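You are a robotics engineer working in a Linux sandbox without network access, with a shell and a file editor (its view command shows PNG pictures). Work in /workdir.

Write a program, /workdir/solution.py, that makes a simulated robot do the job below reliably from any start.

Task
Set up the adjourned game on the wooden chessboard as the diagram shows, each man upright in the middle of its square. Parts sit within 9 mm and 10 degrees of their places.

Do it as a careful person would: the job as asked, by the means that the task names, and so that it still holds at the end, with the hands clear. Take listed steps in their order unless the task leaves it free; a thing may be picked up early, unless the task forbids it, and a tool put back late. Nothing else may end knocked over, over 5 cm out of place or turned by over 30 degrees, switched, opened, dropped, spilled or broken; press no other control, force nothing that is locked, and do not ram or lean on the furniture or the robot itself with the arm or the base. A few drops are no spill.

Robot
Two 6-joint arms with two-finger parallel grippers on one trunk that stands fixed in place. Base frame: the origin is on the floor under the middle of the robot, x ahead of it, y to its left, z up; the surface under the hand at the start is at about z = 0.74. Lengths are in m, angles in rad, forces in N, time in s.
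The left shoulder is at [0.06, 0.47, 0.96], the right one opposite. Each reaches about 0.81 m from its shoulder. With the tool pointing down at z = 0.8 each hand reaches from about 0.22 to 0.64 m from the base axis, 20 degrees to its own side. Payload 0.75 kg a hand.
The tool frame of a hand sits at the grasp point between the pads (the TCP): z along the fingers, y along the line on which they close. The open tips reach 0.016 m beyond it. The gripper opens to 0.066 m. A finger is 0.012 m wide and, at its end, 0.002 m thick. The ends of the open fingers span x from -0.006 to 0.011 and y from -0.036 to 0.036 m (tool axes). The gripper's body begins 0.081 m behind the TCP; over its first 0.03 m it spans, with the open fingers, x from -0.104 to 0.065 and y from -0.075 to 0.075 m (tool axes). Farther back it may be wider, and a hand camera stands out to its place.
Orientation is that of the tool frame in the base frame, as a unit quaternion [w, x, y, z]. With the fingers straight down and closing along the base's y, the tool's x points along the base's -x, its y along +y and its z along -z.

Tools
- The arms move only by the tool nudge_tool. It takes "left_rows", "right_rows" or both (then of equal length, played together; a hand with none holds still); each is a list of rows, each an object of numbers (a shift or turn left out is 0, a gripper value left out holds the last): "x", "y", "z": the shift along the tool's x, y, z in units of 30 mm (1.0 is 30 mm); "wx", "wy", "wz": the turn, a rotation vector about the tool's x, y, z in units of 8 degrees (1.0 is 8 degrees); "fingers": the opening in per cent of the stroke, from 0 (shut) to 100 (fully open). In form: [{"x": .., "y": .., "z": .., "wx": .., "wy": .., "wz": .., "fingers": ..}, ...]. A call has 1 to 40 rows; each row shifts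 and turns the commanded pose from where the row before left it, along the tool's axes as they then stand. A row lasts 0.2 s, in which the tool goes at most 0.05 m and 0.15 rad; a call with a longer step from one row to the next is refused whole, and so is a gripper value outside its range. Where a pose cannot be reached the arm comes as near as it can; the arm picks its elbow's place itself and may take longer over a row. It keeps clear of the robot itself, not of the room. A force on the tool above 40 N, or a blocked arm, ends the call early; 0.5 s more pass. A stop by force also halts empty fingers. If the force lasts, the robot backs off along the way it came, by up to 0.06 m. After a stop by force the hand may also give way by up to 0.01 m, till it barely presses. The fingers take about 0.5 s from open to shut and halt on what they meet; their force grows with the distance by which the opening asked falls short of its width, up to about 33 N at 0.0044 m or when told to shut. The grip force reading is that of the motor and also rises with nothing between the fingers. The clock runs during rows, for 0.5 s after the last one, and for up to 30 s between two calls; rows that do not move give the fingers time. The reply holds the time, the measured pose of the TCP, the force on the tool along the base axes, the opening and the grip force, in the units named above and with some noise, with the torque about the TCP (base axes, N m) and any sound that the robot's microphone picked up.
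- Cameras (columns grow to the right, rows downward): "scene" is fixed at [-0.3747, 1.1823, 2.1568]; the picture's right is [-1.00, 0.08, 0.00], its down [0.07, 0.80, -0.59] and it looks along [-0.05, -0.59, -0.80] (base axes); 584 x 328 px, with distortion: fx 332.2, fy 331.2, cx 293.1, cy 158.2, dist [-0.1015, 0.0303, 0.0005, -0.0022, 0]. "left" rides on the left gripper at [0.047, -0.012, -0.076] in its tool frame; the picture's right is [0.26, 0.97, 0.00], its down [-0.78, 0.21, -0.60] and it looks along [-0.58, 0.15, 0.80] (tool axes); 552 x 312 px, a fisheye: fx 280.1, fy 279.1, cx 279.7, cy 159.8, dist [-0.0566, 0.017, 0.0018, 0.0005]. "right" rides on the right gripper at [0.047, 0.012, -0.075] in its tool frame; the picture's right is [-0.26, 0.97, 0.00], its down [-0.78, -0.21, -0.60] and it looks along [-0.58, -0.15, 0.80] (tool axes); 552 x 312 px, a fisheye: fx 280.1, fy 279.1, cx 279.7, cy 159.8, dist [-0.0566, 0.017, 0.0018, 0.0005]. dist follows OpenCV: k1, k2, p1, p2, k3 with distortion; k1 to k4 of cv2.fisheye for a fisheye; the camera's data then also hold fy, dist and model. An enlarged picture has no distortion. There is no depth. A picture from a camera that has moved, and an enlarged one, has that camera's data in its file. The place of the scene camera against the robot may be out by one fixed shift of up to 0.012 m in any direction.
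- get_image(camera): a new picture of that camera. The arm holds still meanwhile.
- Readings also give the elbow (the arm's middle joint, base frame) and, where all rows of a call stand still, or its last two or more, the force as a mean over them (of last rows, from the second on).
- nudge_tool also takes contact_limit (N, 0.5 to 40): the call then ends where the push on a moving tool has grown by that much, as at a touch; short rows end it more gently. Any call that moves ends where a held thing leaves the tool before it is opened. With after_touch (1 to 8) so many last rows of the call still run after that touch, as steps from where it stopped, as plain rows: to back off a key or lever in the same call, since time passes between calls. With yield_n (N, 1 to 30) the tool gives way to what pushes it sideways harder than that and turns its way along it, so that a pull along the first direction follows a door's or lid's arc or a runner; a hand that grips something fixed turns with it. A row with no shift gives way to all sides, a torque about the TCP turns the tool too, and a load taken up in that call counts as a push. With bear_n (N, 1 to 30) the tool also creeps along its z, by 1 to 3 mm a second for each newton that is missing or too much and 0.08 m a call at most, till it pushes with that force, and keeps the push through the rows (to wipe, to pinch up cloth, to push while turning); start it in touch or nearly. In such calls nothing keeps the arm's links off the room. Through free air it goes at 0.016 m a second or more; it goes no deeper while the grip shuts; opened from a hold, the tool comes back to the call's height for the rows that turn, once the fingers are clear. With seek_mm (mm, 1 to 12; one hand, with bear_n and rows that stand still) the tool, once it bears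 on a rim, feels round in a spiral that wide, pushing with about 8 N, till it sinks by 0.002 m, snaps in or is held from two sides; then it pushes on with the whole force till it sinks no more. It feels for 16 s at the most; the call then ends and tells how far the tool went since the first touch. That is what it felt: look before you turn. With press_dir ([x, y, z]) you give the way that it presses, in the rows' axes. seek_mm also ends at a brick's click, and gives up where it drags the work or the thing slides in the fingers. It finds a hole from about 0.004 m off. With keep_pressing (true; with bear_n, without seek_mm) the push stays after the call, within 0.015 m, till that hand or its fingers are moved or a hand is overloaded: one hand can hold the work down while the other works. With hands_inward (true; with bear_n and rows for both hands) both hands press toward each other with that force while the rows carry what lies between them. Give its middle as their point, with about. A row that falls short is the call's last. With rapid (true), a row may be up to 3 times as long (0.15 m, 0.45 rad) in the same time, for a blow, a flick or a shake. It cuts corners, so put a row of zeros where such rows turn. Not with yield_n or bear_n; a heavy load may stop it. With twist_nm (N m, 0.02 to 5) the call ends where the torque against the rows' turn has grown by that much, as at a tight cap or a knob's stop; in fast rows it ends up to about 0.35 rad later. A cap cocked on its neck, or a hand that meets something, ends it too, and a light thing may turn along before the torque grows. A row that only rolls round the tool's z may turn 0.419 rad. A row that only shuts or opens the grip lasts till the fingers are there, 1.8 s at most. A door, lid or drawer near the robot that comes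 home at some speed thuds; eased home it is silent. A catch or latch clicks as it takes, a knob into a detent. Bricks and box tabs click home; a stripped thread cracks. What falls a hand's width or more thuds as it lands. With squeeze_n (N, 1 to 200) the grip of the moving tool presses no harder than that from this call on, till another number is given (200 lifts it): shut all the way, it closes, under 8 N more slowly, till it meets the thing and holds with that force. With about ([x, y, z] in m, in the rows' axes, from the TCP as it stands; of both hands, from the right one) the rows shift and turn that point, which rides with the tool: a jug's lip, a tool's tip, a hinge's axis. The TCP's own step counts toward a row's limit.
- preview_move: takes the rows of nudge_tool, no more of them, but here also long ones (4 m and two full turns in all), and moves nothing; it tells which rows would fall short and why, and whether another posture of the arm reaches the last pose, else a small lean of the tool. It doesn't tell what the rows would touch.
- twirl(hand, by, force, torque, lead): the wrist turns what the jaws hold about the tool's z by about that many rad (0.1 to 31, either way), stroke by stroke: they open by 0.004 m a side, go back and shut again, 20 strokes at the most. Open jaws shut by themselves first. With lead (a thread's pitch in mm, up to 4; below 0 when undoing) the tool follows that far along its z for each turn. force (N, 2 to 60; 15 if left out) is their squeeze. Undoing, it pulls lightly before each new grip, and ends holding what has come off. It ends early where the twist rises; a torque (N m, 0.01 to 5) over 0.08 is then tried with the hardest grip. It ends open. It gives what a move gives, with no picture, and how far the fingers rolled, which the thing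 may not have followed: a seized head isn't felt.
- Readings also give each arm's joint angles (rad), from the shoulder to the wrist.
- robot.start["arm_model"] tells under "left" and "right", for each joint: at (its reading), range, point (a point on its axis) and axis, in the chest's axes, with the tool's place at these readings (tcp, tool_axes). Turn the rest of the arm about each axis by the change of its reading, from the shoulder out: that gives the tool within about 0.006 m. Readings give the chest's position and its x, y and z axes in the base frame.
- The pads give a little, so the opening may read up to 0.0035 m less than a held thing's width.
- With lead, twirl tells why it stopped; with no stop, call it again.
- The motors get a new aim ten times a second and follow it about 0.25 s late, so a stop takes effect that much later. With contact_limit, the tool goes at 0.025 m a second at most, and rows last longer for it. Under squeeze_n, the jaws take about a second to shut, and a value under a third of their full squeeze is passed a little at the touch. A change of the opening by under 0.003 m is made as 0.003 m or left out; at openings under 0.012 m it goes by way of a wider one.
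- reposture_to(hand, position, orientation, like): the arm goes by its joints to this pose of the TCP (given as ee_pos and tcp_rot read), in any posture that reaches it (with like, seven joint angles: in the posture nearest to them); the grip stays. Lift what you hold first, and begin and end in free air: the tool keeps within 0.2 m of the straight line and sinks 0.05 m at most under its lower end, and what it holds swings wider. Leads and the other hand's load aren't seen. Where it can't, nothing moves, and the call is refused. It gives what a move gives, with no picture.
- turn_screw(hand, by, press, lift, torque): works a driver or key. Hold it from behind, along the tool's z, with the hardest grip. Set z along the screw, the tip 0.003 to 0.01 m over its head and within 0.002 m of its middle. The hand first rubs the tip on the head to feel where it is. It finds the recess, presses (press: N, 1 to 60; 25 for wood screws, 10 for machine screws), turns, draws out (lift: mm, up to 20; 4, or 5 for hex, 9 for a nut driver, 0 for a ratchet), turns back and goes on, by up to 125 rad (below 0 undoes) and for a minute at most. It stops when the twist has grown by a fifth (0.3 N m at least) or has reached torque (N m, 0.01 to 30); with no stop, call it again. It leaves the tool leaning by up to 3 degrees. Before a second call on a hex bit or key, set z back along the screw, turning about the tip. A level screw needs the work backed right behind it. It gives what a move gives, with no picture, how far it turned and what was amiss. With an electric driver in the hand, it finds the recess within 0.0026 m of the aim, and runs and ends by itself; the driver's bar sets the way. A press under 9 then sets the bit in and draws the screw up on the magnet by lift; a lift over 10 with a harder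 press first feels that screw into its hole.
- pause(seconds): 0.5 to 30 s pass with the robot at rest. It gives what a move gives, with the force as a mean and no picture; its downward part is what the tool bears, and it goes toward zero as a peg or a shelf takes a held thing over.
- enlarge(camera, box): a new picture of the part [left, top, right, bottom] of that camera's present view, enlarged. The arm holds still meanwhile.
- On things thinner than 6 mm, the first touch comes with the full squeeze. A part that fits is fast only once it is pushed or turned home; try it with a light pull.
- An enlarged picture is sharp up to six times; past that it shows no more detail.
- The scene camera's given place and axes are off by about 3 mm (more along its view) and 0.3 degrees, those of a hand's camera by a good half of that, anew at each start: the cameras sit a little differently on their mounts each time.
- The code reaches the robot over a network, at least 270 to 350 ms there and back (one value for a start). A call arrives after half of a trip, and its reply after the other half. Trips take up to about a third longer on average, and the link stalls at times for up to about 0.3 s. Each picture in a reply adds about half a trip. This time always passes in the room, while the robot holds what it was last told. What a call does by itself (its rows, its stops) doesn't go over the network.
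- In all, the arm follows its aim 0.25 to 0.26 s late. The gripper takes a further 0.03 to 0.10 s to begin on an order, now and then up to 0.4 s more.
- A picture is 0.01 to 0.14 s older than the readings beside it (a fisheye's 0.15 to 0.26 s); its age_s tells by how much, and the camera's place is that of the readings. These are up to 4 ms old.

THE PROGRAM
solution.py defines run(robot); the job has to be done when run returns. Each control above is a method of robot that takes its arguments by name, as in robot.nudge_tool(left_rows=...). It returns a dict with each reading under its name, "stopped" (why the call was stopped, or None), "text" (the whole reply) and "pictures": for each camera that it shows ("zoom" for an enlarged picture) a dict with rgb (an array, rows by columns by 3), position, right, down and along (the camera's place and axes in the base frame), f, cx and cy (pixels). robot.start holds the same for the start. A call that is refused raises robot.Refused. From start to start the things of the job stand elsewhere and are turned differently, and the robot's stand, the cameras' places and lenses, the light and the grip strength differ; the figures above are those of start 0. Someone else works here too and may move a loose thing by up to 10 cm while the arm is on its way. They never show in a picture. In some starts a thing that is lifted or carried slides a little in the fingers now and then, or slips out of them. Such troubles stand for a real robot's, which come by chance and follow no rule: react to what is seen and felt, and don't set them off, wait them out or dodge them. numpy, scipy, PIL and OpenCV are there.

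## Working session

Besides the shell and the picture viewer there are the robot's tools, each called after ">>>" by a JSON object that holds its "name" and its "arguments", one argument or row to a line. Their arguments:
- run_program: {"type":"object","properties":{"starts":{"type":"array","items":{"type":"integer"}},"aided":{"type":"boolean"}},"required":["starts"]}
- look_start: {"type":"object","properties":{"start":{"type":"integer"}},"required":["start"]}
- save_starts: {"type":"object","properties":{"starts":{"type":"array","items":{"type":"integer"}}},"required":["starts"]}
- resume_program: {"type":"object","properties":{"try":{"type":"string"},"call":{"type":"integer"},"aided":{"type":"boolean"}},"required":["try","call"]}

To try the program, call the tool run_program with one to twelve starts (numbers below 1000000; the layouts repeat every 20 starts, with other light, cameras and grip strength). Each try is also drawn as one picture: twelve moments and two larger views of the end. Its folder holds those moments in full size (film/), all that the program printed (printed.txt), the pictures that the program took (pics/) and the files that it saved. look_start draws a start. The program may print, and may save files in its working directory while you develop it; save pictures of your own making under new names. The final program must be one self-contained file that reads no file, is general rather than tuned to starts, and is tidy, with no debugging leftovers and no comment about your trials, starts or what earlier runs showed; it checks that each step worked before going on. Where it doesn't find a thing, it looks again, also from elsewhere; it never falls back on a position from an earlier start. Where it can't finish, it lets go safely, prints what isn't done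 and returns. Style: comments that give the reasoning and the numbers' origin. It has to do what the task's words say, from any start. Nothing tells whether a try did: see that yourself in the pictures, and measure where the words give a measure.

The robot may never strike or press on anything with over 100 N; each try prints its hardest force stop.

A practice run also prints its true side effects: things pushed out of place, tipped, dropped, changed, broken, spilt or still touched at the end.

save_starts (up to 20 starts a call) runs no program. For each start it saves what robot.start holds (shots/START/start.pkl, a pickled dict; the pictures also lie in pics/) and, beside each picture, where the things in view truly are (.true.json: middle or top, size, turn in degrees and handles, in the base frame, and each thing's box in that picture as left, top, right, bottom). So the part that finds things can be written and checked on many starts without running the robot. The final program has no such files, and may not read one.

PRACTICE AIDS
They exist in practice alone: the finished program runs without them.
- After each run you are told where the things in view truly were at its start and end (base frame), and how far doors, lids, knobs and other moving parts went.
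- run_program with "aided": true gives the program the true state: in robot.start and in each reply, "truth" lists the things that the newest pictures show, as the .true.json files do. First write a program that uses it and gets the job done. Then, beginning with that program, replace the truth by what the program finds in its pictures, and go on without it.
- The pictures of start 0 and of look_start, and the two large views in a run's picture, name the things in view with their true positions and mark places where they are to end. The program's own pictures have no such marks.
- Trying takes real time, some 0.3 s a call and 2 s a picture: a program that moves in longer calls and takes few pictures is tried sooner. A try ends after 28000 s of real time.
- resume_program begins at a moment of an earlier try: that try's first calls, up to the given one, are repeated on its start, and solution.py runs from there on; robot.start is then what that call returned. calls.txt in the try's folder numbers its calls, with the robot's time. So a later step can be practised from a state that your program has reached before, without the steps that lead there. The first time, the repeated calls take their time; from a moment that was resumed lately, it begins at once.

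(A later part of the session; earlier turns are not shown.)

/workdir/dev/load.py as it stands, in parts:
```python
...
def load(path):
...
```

```bash
cd /workdir && cat src/45_diagram.py src/50_men.py
```

```text
# ---------------------------------------------------------------------------
# The diagram
# ---------------------------------------------------------------------------

PRINTED_SQUARE = 33.1 * MM                    # measured from two viewpoints
SHEET = np.array([[-5, -4.8], [7.8, 4.3]])    # its corners, in squares from the grid's middle

# The usual chess signs as they fill a square, white above black. Capitals
# stand for the white men, as in chess notation.
LETTERS = "KQRBNPkqrbnp"
SIGNS = """
............... .......+....... ............... ............... ............... ...............
.......#+...... ....+...+.+.... ..+##.###.##+.. ......+++...... ......++....... ......+##......
.......#+...... .....+.+.+.+... ...##+###+##... ......+.+...... ....++#.+...... ......#+#......
....+++.+++.... ..++++.#.+#+... ...........+... ......###...... ....+.+.#...... ......###......
..+#++#+#++#+.. ..++.+.+.++++.. ....+++++++.... .....#####..... ...+++...#..... .....#+.+#.....
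..#....#+...#+. ..++...+++.++.. ....+.....+.... .....#+.+#+.... ...###...+#.... .....#...#+....
.++....#+...++. ...++.+.+.++... ....+.....+.... .....##+##+.... ...#......#.... .....#...#+....
..#....#+...++. ...++.#+#.+.... ....+.....+.... .....+####..... ...+...+..+#... .....#####.....
..#....#+...#.. ...+#+#+#++.... ....+.....+.... ......+.++..... ...#..##...#... ....##+++##....
..+#########+.. ...+#######+... ....+++++++.... .....++..+..... ..+#.##+...#... ...++.....+#...
...+#+++++++... ...+#.....++... ....+.....++... .....++..+..... ...+##.....#+.. ...#.......#+..
....+......+... ...+#+++++#+... ...++.....++... .....#...++.... ....+......+#.. ..++........#..
....#+++++++... ...+#+++++#+... ..+#########+.. ....#+...+#.... ....+......+#.. ..+##########..
....+++++++.... ....+++++++.... ...+++++++++... ....+++++++.... ....+++++++++.. ...++++++++++..
............... ............... ............... ............... ............... ...............
.......++...... ....+..#+.+.... ...##.+#+.+#+.. ......+#+...... .......+....... ......+#+......
.......#+...... ....##.#++#.... ...+#+###+#+... ......+##...... ....++.#....... ......+##......
....+++.+++.... ..++++.+.++.+.. ....#+++++#+... ......+##...... ....+###+...... ......+##......
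...#++#++++++.. ..#+.#.#.+++#.. ....+######.... .....+#+##..... ....+###++..... .....+###+.....
..#+##+#+##+#.. ...+.#.#.++++.. ....+#####+.... .....++..+..... ...++####+..... .....#####.....
..+#####+###++. ...+.#+#+#++... ....+#####+.... .....++.+#..... ...+######+.... .....#####.....
..+#####+###++. ...++#+#+#++... ....+#####+.... .....+###+..... ...+######+.... .....+####.....
..++##+#+##+#.. ....#######.... ....+#####+.... ......###+..... ...+######++... ....+#####+....
...#+++##++#+.. ....#######.... ....+#####+.... ......###+..... ...+#++####+... ...+#######+...
....++++++++... ....###+++#.... ....#######.... .....+###+..... .....+#####+... ...#########+..
....+#####++... ....#######.... ....+.....++... .....#####+.... ....+######+... ..+#########+..
....++++++++... ....#++++++.... ...++++++++++.. ....+######.... ....+######++.. ..+#########+..
....+++++++.... ....+++++++.... ...+++++++++... ............... .....+++++..... ...............
"""


def diagram_in(view):
    """The diagram's pose (x along its ranks, y up its files), or None."""
    for places, pixels in find_chequers(view.gray):
        patch = view.pose @ view.plane_pose(places * PRINTED_SQUARE, pixels)
        if len(places) < 16 or patch.rot[2, 2] > np.cos(20 * DEG):
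            continue
        upright = max((patch.spun(k * 90 * DEG).rot for k in range(4)), key=lambda rot: rot[2, 1])
        # Glare may wash out some of the pale squares, but not the black line
        # round them: that tells where the patch lies in the grid.
        middles = itertools.product(*(np.arange(way.max() - 3, way.min() + 4) for way in places.T))
        poses = [Pose(patch @ (np.r_[middle, 0] * PRINTED_SQUARE), upright) for middle in middles]
        framed = [pose for pose in poses if framed_sides(view, pose) >= 3]
        if len(framed) == 1:
            return framed[0]
    return None


def framed_sides(view, pose):
    """How many sides of a grid at this pose show a thin dark line."""
    strip = flat_grid(np.linspace(-3.9, 3.9, 40), np.linspace(3.88, 4.12, 9)) * PRINTED_SQUARE
    count = 0
    for quarter in range(4):
        points = pose.spun(quarter * 90 * DEG) @ strip
        gray, seen = sample(view.gray, view.project(points)), view.shows(points).all(axis=0)
        dark = gray[2:-2].min(axis=0) < 0.93 * np.minimum(gray[0], gray[-1])
        count += seen.sum() >= 10 and dark[seen].mean() > 0.7
    return count


def printed_squares(view, pose):
    """The ink in each square that is wholly in sight, by (file, rank)."""
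    line = np.linspace(-0.42, 0.42, 30)
    inks = {}
    for square in itertools.product(range(8), repeat=2):
        points = pose @ ((flat_grid(line, -line) + np.r_[square, 3.5] - 3.5) * PRINTED_SQUARE)
        if view.shows(points).all():
            green = sample(view.rgb, view.project(points))[..., 1]    # green squares look pale in it
            inks[square] = 1 - green / np.percentile(green, 75)
    return inks


def letter_for(ink):
    """The letter of the sign in a square: "" if it is empty, None if that is unclear."""
    def strokes(picture):    # leaves out shadows, which are soft
        return (picture - cv2.GaussianBlur(picture, (0, 0), 2.5)).ravel()

    signs = np.array([[".+#".index(mark) for mark in word] for word in SIGNS.split()], float)
    signs = signs.reshape(2, 14, 6, 15).transpose(0, 2, 1, 3).reshape(12, 14, 15)
    seen = strokes(cv2.resize(ink, (15, 15), interpolation=cv2.INTER_AREA)[:14])
    likeness = np.array([unit(strokes(sign)) @ seen for sign in signs]) / np.hypot(norm(seen), 0.2)
    if likeness.max() < 0.35:
        return ""
    return LETTERS[likeness.argmax()] if likeness.max() > 0.6 else None


# ---------------------------------------------------------------------------
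# The men, and how they are told by their outlines
# ---------------------------------------------------------------------------

class Kind:
    """The shape of one kind of man: z up from the middle of its foot, x to a knight's nose."""

    def __init__(self, name, radius, grip, turned, carved=()):
        self.name, self.radius, self.grip = name, radius * MM, grip * MM * UP
        foot = [(0, radius), (2.3, radius), (4.6, 0.93 * radius), (6.2, 0.85 * radius)]
        ring = np.array([level(angle) for angle in np.arange(32) * np.pi / 16])
        boxy = np.sign(ring) * np.abs(ring) ** 0.5
        self.sections = MM * np.array(
            [ring * size + UP * z for z, size in foot + turned]
            + [boxy * [(front - back) / 2, 4.8, 0] + [(front + back) / 2, 0, z]
               for z, back, front in carved])
        heights = self.sections[:, 0, 2]
        self.height = heights[-1]
        self.middle = UP * self.height / 2
        self.points = self.sections[:, ::4].reshape(-1, 3)
        self.is_round = not carved
        # How it can rest on a level spot: on its foot, or on the foot's rim and its head.
        self.standing = [Pose().spun(k * 30 * DEG) for k in range(12 if carved else 1)]
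        dip = np.arctan((self.radius - self.sections[2:, 8, 1]) / (heights[2:] - heights[1])).min()
        lying = Pose(UP * self.radius, turn([0, 90 * DEG + dip, 0]))
        self.lying = [Pose().spun(k * 10 * DEG) @ lying.spun(side * 90 * DEG)
                      for k in range(36) for side in ((-1, 1) if carved else (0,))]


# Measured in side views, in mm: the foot's radius, the height at which the
# head is widest (and so is gripped), and (height, radius) along the profile.
# The knight's flat head has (height, back, front).
KINDS = {
    "K": Kind("king", 13.5, 52, [
        (8.3, 9.7), (12.5, 7), (19, 5.5), (27, 5), (35.4, 4.5), (35.6, 8.8), (37.1, 8.8), (41, 5.3),
        (47, 6.1), (52.3, 8), (53.6, 7.4), (55.8, 1.8), (61, 2.8), (65.8, 1.6)]),
    "Q": Kind("queen", 13, 50, [
        (8.3, 9.3), (12.5, 6.6), (18, 5.1), (26, 4.6), (33.2, 4.1), (33.4, 8.3), (34.9, 8.3), (39, 5),
        (45, 5.8), (50.2, 8.2), (52, 7.2), (52.4, 4.2), (54.3, 1.5), (56, 2.3), (58, 1)]),
    "R": Kind("rook", 12, 33, [
        (8, 8.3), (12, 7.4), (19, 6.9), (26.3, 6.5), (28, 8.4), (30, 9.2), (39, 9.1)]),
    "B": Kind("bishop", 12, 37, [
        (8.3, 8.4), (12, 5.8), (17, 4.4), (26, 3.7), (26.2, 7.3), (27.6, 7.3), (31, 3.9), (33.5, 5.6),
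        (37, 6.2), (41, 5.1), (45.8, 1.7), (47.7, 2.1), (49.6, 1)]),
    "N": Kind("knight", 12, 27, [(7.3, 8.6), (10.8, 8.9)], [
        (11, -8, 8), (13, -8.4, 8), (19, -9.6, 5.3), (25.5, -10, 2.3), (26, -10, 11.5), (29.5, -9.7, 12.6),
        (36, -7.5, 7), (40, -4.5, 2.8), (44, 0.5, 2)]),
    "P": Kind("pawn", 10.5, 28, [
        (8.3, 7), (12, 4.8), (20.4, 3.5), (20.6, 6.4), (22, 6.4), (23.4, 3.2), (25.5, 5.4),
        (28.4, 6.1), (31.5, 5.3), (33.6, 3), (34.3, 1)]),
}


TOL = 1.2
CELLS = np.linspace(-3, 3, 37)    # places across an outline, in units of the search's width
# Steps for `fit` to try, from none to long ones, spread by a fixed draw.
STEPS = np.random.default_rng(0).normal(size=(900, 6)) * np.linspace(0, 1, 900)[:, None] ** 0.3


def outline(view, kind, pose, count=96):
    """Points spread along a man's outline: pixels, outward normals and places in the room."""
    points = pose @ kind.sections
    pixels = view.project(points)
    flat = pixels.reshape(-1, 2)
    scale = 250 / np.ptp(flat, axis=0).max()
    canvas = np.zeros((256, 256), np.uint8)
    for hull in hulls((pixels - flat.min(axis=0)) * scale + 2):
        cv2.fillConvexPoly(canvas, hull, 1)
    line = max(cv2.findContours(canvas, cv2.RETR_EXTERNAL, cv2.CHAIN_APPROX_NONE)[0], key=len)
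    line = ndimage.gaussian_filter1d(line[:, 0].astype(float), 2.5, axis=0, mode="wrap")
    chosen = np.arange(count) * len(line) // count
    normals = unit(line[chosen + 1] - line[chosen - 1]) @ [[0, 1], [-1, 0]]
    line = (line[chosen] - 2) / scale + flat.min(axis=0)
    nearest = (line @ flat.T - (flat ** 2).sum(axis=1) / 2).argmax(axis=1)
    return line, normals, points.reshape(-1, 3)[nearest]


def edges_across(view, pixels, normals, reach):
    """Edges that run along an outline within reach (px): their offsets, and clearness from 0 to 1."""
    steps = np.arange(-int(reach) - 2, int(reach) + 3)
    slopes = sample(view.slopes_of_colour, pixels[:, None] + steps[:, None] * normals[:, None])
    by_x, by_y = slopes[..., :3], slopes[..., 3:]
    x, y = normals.T[..., None, None]
    across, along = norm(by_x * x + by_y * y), norm(by_x * y - by_y * x)[:, 1:-1]
    before, here, after = across[:, :-2], across[:, 1:-1], across[:, 2:]
    peak = (here > before) & (here >= after)
    offsets = steps[1:-1] + peak * (after - before) / np.maximum(2 * (2 * here - before - after), 1e-9)
    return offsets, peak * clearness(here ** 2, along ** 2)


def edge_gains(view, kind, pose, width):
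    """For each outline point in sight: what it gains by moving to each of CELLS, and its slopes."""
    pixels, normals, points = outline(view, kind, pose)
    width = max(width * view.focal / norm(pose @ kind.middle - view.pose.pos), 0.8)
    offsets, clear = edges_across(view, pixels, normals, 3 * width)
    near = np.exp(-((offsets[..., None] - CELLS * width) / max(width / 2.5, TOL)) ** 2 / 2)
    slopes = np.einsum("na,nab->nb", normals, view.slopes(points, pose.pos)) / width
    seen = sample(view.clear, pixels) > 0.99
    return (clear[..., None] * near).max(axis=1)[seen], slopes[seen]


def fit(views, kind, pose, freedom, reach=1.5 * MM):
    """Moves a man's model onto the edges in pictures, in ever finer steps.

    `freedom` has a row for each way in which it may move (shift, and turn
    about its foot), as long as the doubt about it. Gives a score, which is
    about the share of the outline in sight that lies on edges, and the pose.
    """
    moved = np.zeros(len(freedom))
    for width in np.geomspace(reach, 0.25 * MM, 3 + int(reach / MM)):
        parts = [edge_gains(view, kind, pose.stepped(moved @ freedom), width) for view in views]
        gains, slopes = (np.concatenate(part) for part in zip(*parts))
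        slopes = slopes @ freedom.T
        # The steps are scaled to move the outline by about `width`, whichever way they go.
        spread = np.linalg.inv(slopes.T @ slopes / (len(slopes) + 1) + np.eye(len(moved)))
        steps = STEPS[:, :len(moved)] @ np.linalg.cholesky(spread / len(moved)).T
        reached = np.clip(np.rint(6 * steps @ slopes.T).astype(int) + 18, 0, 36)
        scores = gains[np.arange(len(gains)), reached].sum(axis=1)
        best = (scores - norm(moved + steps) ** 2).argmax()
        moved = moved + steps[best]
    # The 8 keeps a small scrap of outline from scoring high.
    return scores[best] / (len(gains) + 8), pose.stepped(moved @ freedom)


def scan(views, kind, pose, shifts):
    """The best of many small shifts of a man, by a rough score: that score and the pose."""
    hits, seen = np.zeros((2, len(shifts)))
    for view in views:
        pixels, normals, points = outline(view, kind, pose, count=48)
        pixels = view.project(points + shifts[:, None]) + pixels - view.project(points)
        columns, rows = np.clip(pixels + 0.5, 0, np.array(view.gray.shape[::-1]) - 1).astype(int).T
        ways = np.rint(heading_of(normals.T) * 12 / np.pi).astype(int) % 12
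        clear = view.clear[rows, columns]
        hits += (view.edge_maps[ways[:, None], rows, columns] * clear).sum(axis=0)
        seen += clear.sum(axis=0)
    scores = hits / (seen + 8)
    return scores.max(), pose.shifted(shifts[scores.argmax()])


def freedom_of(pose, pivot, shifts, turns=()):
    """Rows for `fit`: shifts, and turns about a point."""
    return np.array([np.r_[shift, 0, 0, 0] for shift in shifts]
                    + [np.r_[np.cross(way, pose.pos - pivot), way] for way in turns])


def best_of(results):
    """Of tuples that begin with a score, the one with the highest."""
    return max(results, key=lambda result: result[0], default=None)


def tilt_of(pose):
    return np.arccos(np.clip(pose.rot[2, 2], -1, 1))


def is_lying(pose):
    return tilt_of(pose) > 20 * DEG


class Man:
    def __init__(self, letter, pose):
        self.letter, self.kind, self.pose = letter, KINDS[letter.upper()], pose

    def __str__(self):
        return ("white " if self.letter.isupper() else "black ") + self.kind.name

    @property
    def points(self):
        return self.pose @ self.kind.points

    @property
    def middle(self):
        return self.pose @ self.kind.middle

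    def share_in(self, view):
        """How much of the man a picture would show, near enough to judge by."""
        return view.shows(self.points).mean() * (norm(self.middle - view.pose.pos) < 0.38)

    def brightness(self, views):
        """Its brightness against the light parts of the pictures."""
        axis = self.pose @ (self.kind.points * [0.6, 0.6, 0.95])
        return np.median(np.concatenate([
            sample(view.gray, view.project(axis))[view.shows(axis)] / np.percentile(view.gray, 90)
            for view in views]))
```

```bash
cd /workdir && cat dev/common.py dev/x_grasp.py dev/load.py dev/show.py dev/calls.py dev/viz.py
```

```text
import pickle, time
np.set_printoptions(precision=1,suppress=True,linewidth=200,floatmode='fixed',sign=' ')
LOG=[]; TAG=['']; TRUTH=[[]]; OUT=open('notes.txt','w'); ARMS={}
def P(*a): print(*a,file=OUT,flush=True)
def pp(p): return (p.pos,p.rot)
class Rb:
    def __init__(s,robot): s.r=robot; TRUTH[0]=robot.start.get('truth',[])
    def __getattr__(s,k): return getattr(s.r,k)
    def enlarge(s,camera,box):
        r=s.r.enlarge(camera=camera,box=box); A=ARMS[camera]; TRUTH[0]=r.get('truth',[])
        LOG.append(dict(tag=TAG[0],side=camera,pic=r['pictures']['zoom'],q=A.angles,op=A.opening,truth=TRUTH[0]))
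        return r
    def nudge_tool(s,**k):
        r=s.r.nudge_tool(**k); side='left' if 'left_rows' in k else 'right'
        CALLS.append(dict(tag=TAG[0],side=side,k=k,text=r['text'],t=r['t'],stopped=r['stopped'],op=r[side+'_opening'],force=r[side+'_contact_force'],grip=r[side+'_grip_force'],npic=len(LOG)))
        if r['stopped']: P('STOPPED',r['t'],r['stopped'])
        return r
CALLS=[]
_follow=Arm.follow
def _f(s,*legs,**k):
    q0=s.angles
    try: _follow(s,*legs,**k)
    finally:
        full=[q0]+[q for l in legs for q in l]
        CALLS[-1].update(q0=q0,goal=full[-1],last=full[-1]-full[-2],q=s.angles,drive=s.drive.copy(),miss=s.pose@PAD-s.real.pose(full[-1])@PAD)
Arm.follow=_f
def run(robot):
    MV=[]; t0=time.time(); robot=Rb(robot)
    L,R=Arm(robot,'left'),Arm(robot,'right'); L.other,R.other=R,L; B=Board([L,R]); ARMS.update(left=L,right=R)
    def mv(A,g,**k):
        A.move(g,**k); e=g.step_to(A.pose); MV.append(e[:3]*1e3)
    def st(A,g):
        n=[0]; f=A.follow
        def fo(*a): f(*a); P('    settle',(A.pose@PAD-g@PAD)*1e3)
        A.follow=fo; A.settle(g); del A.follow
    def park(A): mv(A,Pose([0.33,A.shoulder[1]*1.05,1.02],hand_axes(0,0)))
    try:
        park(R); TAG[0]='find'; B.find(L); P('board',B.pose.pos*1e3)
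        b=[t for t in robot.start['truth'] if 'board' in t['name']][0]
        A=L if B.pose.pos[1]>-.06 else R; sg=1 if A is L else -1; col='white' if A is L else 'black'
        if A is R: park(L)
        TAG[0]='cal'
        for back,side,h,twist,lean in [(.16,0,.22,0,0),(.10,.1,.14,-45,0),(.2,.12,.10,-35,15),(.22,0,.12,0,22),(.2,-.12,.2,40,5),(.08,-.14,.12,75,0),(.1,0,.07,0,8),(.07,.14,.2,-80,-8)]:
            hd=A.outward(B.pose.pos); d=norm((B.pose.pos-A.shoulder)[:2])
            p=A.shoulder+min(d-back,0.54)*level(hd)+side*level(hd+np.pi/2); p[2]=B.pose.pos[2]+max(h,.11)
            g=Pose(p,hand_axes(hd+twist*DEG,lean*DEG))
            if A.as_read.posture(g) is None: P('skip'); continue
            mv(A,g); m=B.sight(A,A.look())
            P('  miss',None if m is None else (m[:3]*1e3,np.degrees(m[3:])),B.pose.pos*1e3,A.real.mount_flaw.pos*1e3)
        W=B.pose@Pose(b['centre'][:2]+[0.753],turn(UP*(b['yaw']+90)*DEG)).inverse()
        c=B.pose.pos+[0,.28*sg,0]; hd=A.outward(c); TAG[0]='tray'
        mv(A,Pose(c-.05*level(hd)+UP*.2,hand_axes(hd,-5*DEG))); A.look(c,1.1)
        men={t['name'].split()[-1]:t for t in TRUTH[0] if t['name'].startswith(col)}
        BACK=[]
        for n,K in enumerate(KINDS):
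            t=men[K.name]; c=W@(t['centre'][:2]+[0.7447]); hd=A.outward(c)
            if K.name=='knight': hd+=wrap(2*(t['yaw']*DEG-hd))/2
            rot=hand_axes(hd,0); at=lambda c,h,rot=rot:Pose(c+UP*h-rot@PAD,rot)
            TAG[0]='hover '+K.name; A.set_fingers(.036); mv(A,at(c,.085)); A.look(c,.9)
            st(A,at(c,K.height+.01)); st(A,at(c,K.grip[2])); TAG[0]='pre '+K.name; A.look(c+UP*.02,.7)
            r=A.send([{'fingers':0}],squeeze_n=15); P(K.name,'closed',A.opening,r['left_grip_force'])
            TAG[0]='shut '+K.name; A.look(c+UP*.02,.7)
            def rep():
                u=min((u for u in TRUTH[0] if u['name']==t['name']),key=lambda u:norm(W@u['centre']-A.pose.pos)); P('   ',TAG[0],A.pose.inverse()@(W@u['centre'])*1e3,u['tilt'],u['yaw'],u['foot_top_z'],A.opening)
            rep(); mv(A,at(c,K.grip[2]+.08),pace=.02); TAG[0]='held '+K.name; A.look(A.pose@[0,0,.03],.7); rep()
            s=B.pose@[-.5*SQUARE,1.5*SQUARE*(sg>0)+.5*SQUARE*(sg<0),0]; r2=hand_axes(A.outward(s)+np.pi/2*(K.name=='knight'),0)
            mv(A,at(s,K.grip[2]+.072,r2)); st(A,at(s,K.grip[2]+.012,r2)); TAG[0]='over '+K.name; A.look(A.pose@[0,0,.03],.9); rep()
            st(A,at(s,K.grip[2],r2)); A.set_fingers(.036); mv(A,at(s,.085,r2),pace=.015); TAG[0]='placed '+K.name; A.look(s,.9); rep()
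            A.set_fingers(.066); hd=A.outward(s)+.5
            g=Pose(s-.05*level(hd)+UP*.05,hand_axes(hd,45*DEG)); TAG[0]='side '+K.name
            mv(A,g.shifted(UP*.07)); mv(A,g,pace=.015); A.look(s+UP*K.height/2,.55); mv(A,g.shifted(UP*.07))
            TAG[0]='widths'; A.set_fingers(.036); mv(A,at(s,.09,r2))
            for h in np.arange(K.height-.004,K.height-.03*(n>0),-.006):
                A.settle(at(s,h,r2)); A.send([{'fingers':0}],squeeze_n=15); P('   width',K.name,'pad z %.1f'%((A.pose@PAD-s)[2]*1e3),A.opening*1e3); A.set_fingers(.036)
            if K.name=='knight':
                r3=turn(UP*-np.pi/2)@r2; mv(A,at(s,.09,r2)); mv(A,at(s,.09,r3))
                for h in (.016,.022,.028):
                    A.settle(at(s,.055,r3)); A.settle(at(s,h,r3)); A.send([{'fingers':0}],squeeze_n=15); P('   long',h,A.opening*1e3); A.look(s,.9); rep(); A.set_fingers(.04)
                for a in (20,45):
                    r3=turn(UP*(a-90)*DEG)@r2; mv(A,at(s,.09,r2)); mv(A,at(s,.09,r3)); A.settle(at(s,.055,r3)); A.settle(at(s,.028,r3)); A.send([{'fingers':0}],squeeze_n=15); P('   skew',a,A.opening*1e3); A.look(s,.9); rep(); A.set_fingers(.04)
                r2=r3
            mv(A,at(s,.09,r2),pace=.015); TAG[0]='after '+K.name; A.look(s,.9); rep()
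            u=min((u for u in TRUTH[0] if u['name']==t['name']),key=lambda u:norm(W@u['centre']-s)); s=W@(u['centre'][:2]+[.753])
            A.settle(at(s,K.grip[2],r2)); A.send([{'fingers':0}]); mv(A,at(s,K.grip[2]+.075,r2))
            mv(A,at(c,K.grip[2]+.083)); A.settle(at(c,K.grip[2]+.01)); A.settle(at(c,K.grip[2])); A.set_fingers(.03); mv(A,at(c,.095),pace=.015); BACK.append((K,c,rot))
            P('drive',A.drive[:,1]*1e3,A.drive[:,2])
        for n,(K,c,rot) in enumerate(BACK):
            at=lambda c,h,rot=rot:Pose(c+UP*h-rot@PAD,rot)
            TAG[0]='drop '+K.name; A.set_fingers(.036); mv(A,at(c,.13)); A.settle(at(c,K.height+.01)); A.settle(at(c,K.grip[2])); A.send([{'fingers':0}]); mv(A,at(c,K.grip[2]+.08))
            s=B.pose@[(n%3-1.5)*.06,sg*(.05+n//3*.07),0]; r2=hand_axes(A.outward(s),0 if n%2==0 else 25*DEG)
            mv(A,at(s,K.grip[2]+.072,r2)); A.set_fingers(.066); mv(A,at(s,.14,r2)); A.look(s,1.1)
            P(TAG[0],s*1e3,[(u['name'][13:],W@u['centre']*1e3,u['tilt'],u['size']) for u in TRUTH[0] if u['name'].startswith(col) and K.name in u['name']])
        TAG[0]='fallen'; s=B.pose@[-.03,sg*.08,0]
        for tw in (-60,0,60):
            hd=A.outward(s)+tw*DEG; mv(A,Pose(s-.12*level(hd)+UP*.15,hand_axes(hd,5*DEG))); A.look(s,1.1)
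    finally:
        pickle.dump(dict(start=robot.start,log=LOG,calls=CALLS,truth=robot.start['truth'],board=pp(B.pose),err={A.side:A.real.errors for A in (L,R)}),open('log.pkl','wb'))
        print(time.time()-t0,np.std(MV,0))
import pickle,sys,glob,time
sys.path.insert(0,'/workdir/dev'); from viz import *
exec(compile(''.join(open(f).read() for f in sorted(glob.glob('/workdir/src/*.py'))),'all','exec'))
np.set_printoptions(precision=1,suppress=True,linewidth=200,floatmode='fixed',sign=' ')
def load(path):
    d=pickle.load(open(path+'/log.pkl','rb'))
    class R: start=d['start']
    arms={s:Arm(R,s) for s in('left','right')}; B=Board(list(arms.values())); B.pose=Pose(*d['board'])
    for s,A in arms.items():
        A.real.set_errors(d['err'][s]*np.r_[np.ones(42),np.zeros(6)])
    def view(e):
        A=arms[e['side']]; A.angles=e['q']; A.opening=e['op']; return A.view_of(e['pic'])
    for e in d['log']:
        if e['tag'] in('find','cal','diagram','tray'): B.sight(arms[e['side']],view(e))
    b=[t for t in d['truth'] if 'board' in t['name']][0]
    W=B.pose@Pose(b['centre'][:2]+[0.753],turn(UP*(b['yaw']+90)*DEG)).inverse()
    return d,arms,B,W,view
KN={k.name:k for k in KINDS.values()}
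def draw(v,items,crop=None,size=240):
    im=np.ascontiguousarray(v.rgb.astype(np.uint8)); 
    px=outline(v,items[0][0],items[0][1])[0]; c=(px.max(0)+px.min(0))/2; h=np.ptp(px,axis=0).max()*.65
    if crop is False: c=v.centre; h=276
    sc=size/(2*h); im=cv2.warpAffine(im,np.c_[np.eye(2)*sc,(h-c)*sc],(size,size),flags=cv2.INTER_LINEAR)
    for k,p,col in items:
        for q in outline(v,k,p)[0]: cv2.circle(im,tuple(np.rint((q-c+h)*sc*4).astype(int)),2,col if sample(v.clear,q)>.99 else (0,0,255),-1,cv2.LINE_AA,2)
    return im
def label(im,t): cv2.putText(im,t,(2,12),0,.42,(0,0,0),3); cv2.putText(im,t,(2,12),0,.42,(255,255,0),1); return im
import sys,pickle,re; sys.path.insert(0,'dev'); from viz import *
d=pickle.load(open(sys.argv[1]+'/log.pkl','rb')); ims=[]
for i,e in enumerate(d['log']):
    if re.search(sys.argv[2],f"#{i}# "+e['tag']):
        im=e['pic']['rgb'].copy(); cv2.putText(im,f"{i} "+e['tag'],(5,22),0,.8,(255,0,0),2); ims.append(im)
mont(ims[:30],int(sys.argv[3]),size=int(sys.argv[4]))
import pickle,sys,numpy as np,re
np.set_printoptions(precision=1,suppress=True,linewidth=250,floatmode='fixed',sign=' ')
d=pickle.load(open(sys.argv[1]+'/log.pkl','rb')); C=d['calls']
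f=lambda a:' '.join('%5.1f'%x for x in np.asarray(a)*1e3)
for i,c in list(enumerate(C))[int(sys.argv[2]):int(sys.argv[3]) if len(sys.argv)>3 else None]:
    ex=[l for l in c['text'].split('\n') if not re.match('(t:|left_|right_|chest|truth)',l)]
    if 'goal' in c: print(i,c['t'],c['side'][0],c['tag'][:16],'step',f(c['last']),'| err',f(c['q']-c['goal']),'| mm',f(c['miss']),c['op'],c['force'],str(ex)[:200] if ex else '')
    else: print(i,c['t'],c['side'][0],c['tag'][:16],str(c['k'])[:80],c['op'],c['grip'],str(ex)[:200] if ex else '')
import numpy as np, cv2
def mont(ims,cols,name='out/a.png',size=None):
    if size: ims=[cv2.resize(i,(size,int(size*i.shape[0]/i.shape[1])),interpolation=cv2.INTER_AREA) for i in ims]
    ims=[i if i.ndim==3 else np.dstack([i]*3) for i in ims]
    h=max(i.shape[0] for i in ims); w=max(i.shape[1] for i in ims)
    rows=(len(ims)+cols-1)//cols; m=np.zeros((rows*h,cols*w,3),np.uint8)
    for k,i in enumerate(ims): m[k//cols*h:k//cols*h+i.shape[0],k%cols*w:k%cols*w+i.shape[1]]=i
    cv2.imwrite(name,m[...,::-1])
```

View /workdir/start0/pics/000_scene.png

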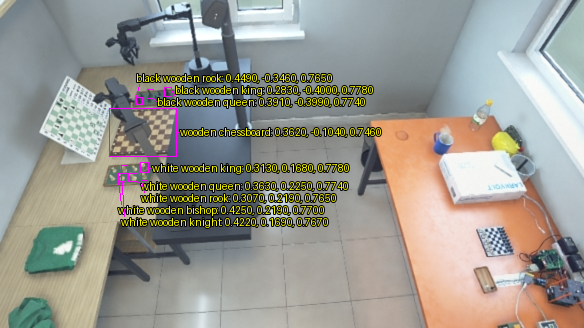

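```bash
cd /workdir && ls . runs runs/010_start3 shots | head -80; cat dev/an20.py dev/an18.py dev/an19.py; cat dev/x_collect.py; python3 - <<'E'
import pickle,json
d=pickle.load(open('runs/010_start3/log.pkl','rb'))
for t in d['truth']: print(t)
print(d['calls'][3]['text'])
E
```

```text
.:
__pycache__
dev
out
pics
runs
shots
solution.py
src
start0

runs:
002_start10
003_start0
004_start1
004_start13
004_start2
005_start1
005_start10
005_start14
005_start15
006_start3
006_start7
007_start3
008_start0
008_start1
009_start1
009_start14
010_start14
010_start3

runs/010_start3:
calls.txt
film
film.png
log.pkl
notes.txt
pics
printed.txt
solution.py

shots:
0
1
10
11
12
13
14
15
16
17
18
19
2
3
4
5
6
7
8
9
exec(open('dev/load.py').read())
S=pickle.load(open('out/set1.pkl','rb')); R={}
for run,tag,v,men in S:
    for name,p in men:
        m=Man([k for k in KINDS if KINDS[k].name==name.split()[-1]][0],p); R.setdefault((name[0],tag.split()[0]),[]).append(m.brightness([v]))
for k in sorted(R): print(k,np.percentile(R[k],[0,10,50,90,100])*100)
# tray mosaics
ims=[]
for run in ('005_start1','005_start14','005_start15'):
    d,arms,B,W,view=load('runs/'+run); P=flat_grid(np.arange(.15,.8,.002),np.arange(-.55,.55,.002))+UP*(B.pose.pos[2]-.008)
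    g=0;n=0
    for e in d['log']:
        if e['tag'] in('tray',):
            v=view(e); c=sample(v.rgb,v.project(P))+5; s=v.shows(P)&(norm(P-v.pose.pos)<.42); g=g+s*np.log(c[...,1]/c[...,0]); n=n+s
    ims.append(cv2.applyColorMap(np.clip(128+250*g/np.maximum(n,1),0,255).astype(np.uint8),cv2.COLORMAP_JET)[...,::-1])
    e=d['log'][2]; v=view(e); ims.append(sample(v.rgb,v.project(B.pose@flat_grid(np.arange(-.19,.19,.0012),-np.arange(-.19,.19,.0012)))).astype(np.uint8))
mont(ims,6)
exec(open('dev/load.py').read())
ims=[]; D=[]
for run in ('005_start1','005_start14','005_start15','005_start10'):
    d,arms,B,W,view=load('runs/'+run)
    print([(t['centre'],t['size'],t['yaw']) for t in d['truth'] if 'diagram' in t['name']])
    for e in d['log']:
        if e['tag']!='diagram': continue
        v=view(e); D.append((run,v,B.pose))
        for pl,px in find_chequers(v.gray):
            seen=v.pose@v.plane_pose(pl*.025,px)
            if seen.rot[2,2]>.9: continue
            m=grid_middle(pl); 
            if m is None: print(run,e['side'],len(pl),None); continue
            c=seen@np.r_[m*.025,0]; print(run,e['side'],len(pl),round(v.focal),(c-B.pose.pos)*1e3,seen.rot[:,2]*100,(v.pose.pos-c)*1e3)
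            k=np.argmax([seen.spun(k*np.pi/2).rot[2,1] for k in range(4)]); F=Pose(c,seen.spun(k*np.pi/2).rot)
            y,x=np.mgrid[7:-7:-1/32,-7:11:1/32]; im=sample(v.rgb,v.project(F@np.stack([x*.025,y*.025,0*x],-1))).astype(np.uint8)
            for i in range(-7,11): cv2.putText(im,str(i),((i+7)*32,10),0,.35,(255,0,0)); cv2.putText(im,str(i),(0,(7-i)*32),0,.35,(255,0,0))
            ims.append(im)
pickle.dump(D,open('out/diag.pkl','wb'))
mont(ims[1::4][:6],3)
exec(open('dev/load.py').read())
D=pickle.load(open('out/diag.pkl','rb'))
POS={(ord(s[1])-97,int(s[2])-1):s[0] for s in 'Kg1 Qd4 Re1 Bb3 Ng5 Pa4 Pf2 Ph3 kg8 qc7 rf8 bb7 nd7 pa6 pf7 pg6'.split()}
G={}
for run,v,bp in D:
    p=diagram_in(v)
    if p is None: print(run,None); continue
    I=printed_squares(v,p); print(run,(p.pos-bp.pos)*1e3,len(I))
    for s,i in I.items(): G.setdefault(POS.get(s,'.'),[]).append(i)
pickle.dump(G,open('out/glyphs.pkl','wb'))
for k in G: print(k,np.percentile([np.percentile(i,97) for i in G[k]],[0,50,100])*100,end='; ')
ims=[cv2.resize((255-255*f(np.array(G[k]))).astype(np.uint8),None,fx=4,fy=4) for f in (lambda a:a.mean(0),lambda a:a[a.sum((1,2)).argmin()],lambda a:a[a.sum((1,2)).argmax()]) for k in 'KQRBNPkqrbnp.']
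mont(ims,13)
import collections
print(); print({k:dict(collections.Counter(letter_for(i) for i in G[k])) for k in G})
import pickle, time
np.set_printoptions(precision=1,suppress=True,linewidth=200,floatmode='fixed',sign=' ')
LOG=[]
def pp(p): return (p.pos,p.rot)
def run(robot):
    t0=time.time(); out=open('notes.txt','w')
    def P(*a): print(*a,file=out,flush=True)
    L,R=Arm(robot,'left'),Arm(robot,'right'); B=Board([L,R])
    _en=robot.enlarge
    class Rb:
        def __getattr__(s,k): return getattr(robot,k)
        def enlarge(s,camera,box):
            r=_en(camera=camera,box=box); A=L if camera=='left' else R
            pic=r['pictures']['zoom']; LOG.append(dict(tag=TAG[0],side=camera,pic=pic,q=A.angles,op=A.opening))
            d=(A.as_read.pose(A.angles)@Pose([0.04714,-0.0124 if camera=='left' else 0.0124,-0.0755],A.mount.rot)).step_to(camera_pose(pic)); P('   drift',d*1e3)
            for t in r.get('truth',[]): TR[t['name'],tuple(t['centre'])]=t
            return r
    TAG=['']; TR={(t['name'],tuple(t['centre'])):t for t in robot.start['truth']}
    L.robot=R.robot=Rb()
    def mv(A,*g,**k):
        A.move(*g,**k); e=g[-1].step_to(A.pose); P('mv',TAG[0],A.side,e[:3]*1e3,np.degrees(e[3:]),'droop',A.droop*1e3)
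    def park(A): mv(A,Pose([0.33,A.shoulder[1]*1.05,1.02],hand_axes(0,0)))
    try:
        park(R); TAG[0]='find'; B.find(L); P('board',B.pose.pos*1e3)
        for A,O in ((L,R),(R,L)):
            TAG[0]='cal'; sg=np.sign(A.shoulder[1])
            for back,side,h,twist,lean in [(.16,0,.22,0,0),(.10,.1,.14,-45,0),(.2,.12,.10,-35,15),(.22,0,.12,0,28),(.2,-.12,.2,40,5),(.08,-.14,.12,75,0),(.1,0,.07,0,8),(.07,.14,.2,-80,-8)]:
                hd=A.outward(B.pose.pos); d=norm((B.pose.pos-A.shoulder)[:2])
                p=A.shoulder+min(d-back,0.54)*level(hd)+side*level(hd+np.pi/2); p[2]=B.pose.pos[2]+max(h,.11)
                mv(A,Pose(p,hand_axes(hd+twist*DEG,lean*DEG))); m=B.sight(A,A.look())
                P('  miss',None if m is None else (m[:3]*1e3,np.degrees(m[3:])),B.pose.pos*1e3)
            TAG[0]='diagram'
            D=B.pose.pos+[0.32,0,0.13]
            for k,p in enumerate([B.pose.pos+[-0.05,sg*0.12,0.27],B.pose.pos+[0.03,sg*0.08,0.25]]):
                hd=heading_of(D-p); g=None
                while g is None or A.posture(g) is None:
                    g=Pose(p,hand_axes(heading_of(D-p),25*DEG)); p=p+0.02*unit(A.shoulder-p)*[1,1,0]
                mv(A,Pose(p,g.rot)); A.look(); A.look(D,0.8)
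            TAG[0]='tray'
            men=[t for t in TR.values() if t['name'].startswith('white' if A is L else 'black')]
            c=np.mean([t['centre'] for t in men],0); hd=A.outward(c)
            for back,h,lean,tw in [(0.02,0.18,-12,0),(0.12,0.15,5,0),(0.10,0.14,0,70),(0.10,0.14,0,-70)]:
                mv(A,Pose(c-back*level(hd+tw*DEG)+UP*h,hand_axes(hd+tw*DEG,lean*DEG))); A.look(c,0.95)
            TAG[0]='fingers'
            for op in (0.033,0.012,0.066): A.set_fingers(op); A.look(width=1.5); A.look(A.pose.pos,0.9)
            men=[t for t in TR.values() if t['name'].startswith('white' if A is L else 'black')]
            for t in men:
                c=np.array(t['centre']); TAG[0]='hover '+t['name']
                if 'pawn' in t['name'] or 'knight' in t['name'] or 'rook' in t['name']:
                    g=Pose([c[0],c[1],0.84],hand_axes(A.outward(c),0)); mv(A,g); mv(A,g); mv(A,g.shifted(-0.012*UP),pace=0.006); A.look(c,0.8)
            mv(A,A.pose.shifted(UP*0.05))
            c=np.mean([t['centre'] for t in men],0)
            for hd in (-sg*65*DEG,):
                p=c-0.12*level(hd); p[2]=0.80
                g=Pose(p,hand_axes(hd,25*DEG))
                if A.posture(g) is None or p[0]<0.3: continue
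                mv(A,g.shifted(UP*0.1),g)
                for t in men:
                    TAG[0]='side '+t['name']; A.look(np.array(t['centre']),0.4)
                mv(A,g.shifted(UP*0.1))
            TAG[0]='park'; park(A)
    finally:
        pickle.dump(dict(start=robot.start,log=LOG,truth=list(TR.values()),board=pp(B.pose),err={A.side:A.real.errors for A in (L,R)},sight=[(a.side,q,pp(c)) for a,q,c in B.sightings]),open('log.pkl','wb'))
        print(time.time()-t0)
{'name': 'wooden chessboard', 'centre': [0.35, -0.103, 0.746], 'size': [0.34, 0.34, 0.013], 'yaw': -91.0, 'tilt': 0, 'foot_top_z': [0.74, 0.753]}
{'name': 'white wooden king', 'centre': [0.298, 0.152, 0.778], 'size': [0.027, 0.027, 0.066], 'yaw': -113.0, 'tilt': 0, 'foot_top_z': [0.745, 0.811]}
{'name': 'white wooden queen', 'centre': [0.352, 0.205, 0.774], 'size': [0.026, 0.026, 0.058], 'yaw': 109.0, 'tilt': 0, 'foot_top_z': [0.745, 0.803]}
{'name': 'white wooden rook', 'centre': [0.295, 0.204, 0.765], 'size': [0.024, 0.024, 0.04], 'yaw': -79.0, 'tilt': 0, 'foot_top_z': [0.745, 0.784]}
{'name': 'white wooden bishop', 'centre': [0.413, 0.194, 0.77], 'size': [0.024, 0.024, 0.05], 'yaw': -148.0, 'tilt': 0, 'foot_top_z': [0.745, 0.795]}
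{'name': 'white wooden knight', 'centre': [0.406, 0.144, 0.767], 'size': [0.024, 0.024, 0.044], 'yaw': 33.0, 'tilt': 0, 'foot_top_z': [0.745, 0.789]}
{'name': 'white wooden pawn', 'centre': [0.352, 0.146, 0.762], 'size': [0.021, 0.021, 0.034], 'yaw': 111.0, 'tilt': 0, 'foot_top_z': [0.745, 0.779]}
{'name': 'white wooden pawn', 'centre': [0.462, 0.138, 0.762], 'size': [0.021, 0.021, 0.034], 'yaw': -144.0, 'tilt': 0, 'foot_top_z': [0.745, 0.779]}
{'name': 'white wooden pawn', 'centre': [0.463, 0.19, 0.762], 'size': [0.021, 0.021, 0.034], 'yaw': -162.0, 'tilt': 0, 'foot_top_z': [0.745, 0.779]}
{'name': 'black wooden king', 'centre': [0.333, -0.443, 0.778], 'size': [0.027, 0.027, 0.066], 'yaw': -178.0, 'tilt': 0, 'foot_top_z': [0.745, 0.811]}
{'name': 'black wooden queen', 'centre': [0.442, -0.447, 0.774], 'size': [0.026, 0.026, 0.058], 'yaw': 13.0, 'tilt': 0, 'foot_top_z': [0.745, 0.803]}
{'name': 'black wooden rook', 'centre': [0.502, -0.395, 0.765], 'size': [0.024, 0.024, 0.04], 'yaw': -129.0, 'tilt': 0, 'foot_top_z': [0.745, 0.784]}
{'name': 'black wooden bishop', 'centre': [0.392, -0.392, 0.77], 'size': [0.024, 0.024, 0.05], 'yaw': -135.0, 'tilt': 0, 'foot_top_z': [0.745, 0.795]}
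{'name': 'black wooden knight', 'centre': [0.441, -0.397, 0.767], 'size': [0.024, 0.024, 0.044], 'yaw': 86.0, 'tilt': 0, 'foot_top_z': [0.745, 0.789]}
{'name': 'black wooden pawn', 'centre': [0.385, -0.449, 0.762], 'size': [0.021, 0.021, 0.034], 'yaw': -92.0, 'tilt': 0, 'foot_top_z': [0.745, 0.779]}
{'name': 'black wooden pawn', 'centre': [0.496, -0.449, 0.762], 'size': [0.021, 0.021, 0.034], 'yaw': -154.0, 'tilt': 0, 'foot_top_z': [0.745, 0.779]}
t: 14.5
left_ee_pos: [0.3296, 0.4983, 1.0198]
left_tcp_rot: [0.004, 0.002, 1.0, 0.0]
left_contact_force: [-0.8, -0.2, -0.1]
left_torque: [-0.04, 0.04, 0.06]
left_opening: 0.0659
left_grip_force: 0.1
left_joint angles: [-0.105, -0.284, 0.0, 2.007, 0.002, 1.412, -0.108]
left_elbow: [0.033, 0.467, 1.2651]
right_ee_pos: [0.2107, -0.1187, 0.8945]
right_tcp_rot: [0.021, -0.088, 0.996, -0.003]
right_contact_force: [-1.3, -3.6, -0.3]
right_torque: [0.04, -0.03, 0.06]
right_opening: 0.0659
right_grip_force: 0.1
right_joint angles: [1.187, 0.201, 0.0, 1.885, -0.045, 1.042, 1.031]
right_elbow: [0.104, -0.3601, 1.2418]
right joints allow a turn about the tool's z of: [1.92, -4.014]
chest position: [0.0001, 0.0, 0.96]
chest axes: [[1.0, 0.0, 0.0], [0.0, 1.0, 0.0], [0.0, 0.0, 1.0]]
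```

```bash
cd /workdir && python3 dev/an18.py >/dev/null; python3 dev/an19.py | tail -1; python3 dev/show.py runs/005_start14 'tray|find|diagram' 5 330
```

```text
{'.': {'': 764, None: 3}, 'P': {'P': 44}, 'p': {'p': 49}, 'B': {'B': 8}, 'b': {'b': 13}, 'q': {'q': 17}, 'Q': {'Q': 16}, 'n': {'n': 19}, 'R': {'R': 17}, 'r': {'r': 21}, 'K': {'K': 19}, 'N': {'N': 20, None: 1}, 'k': {'k': 21}}
```

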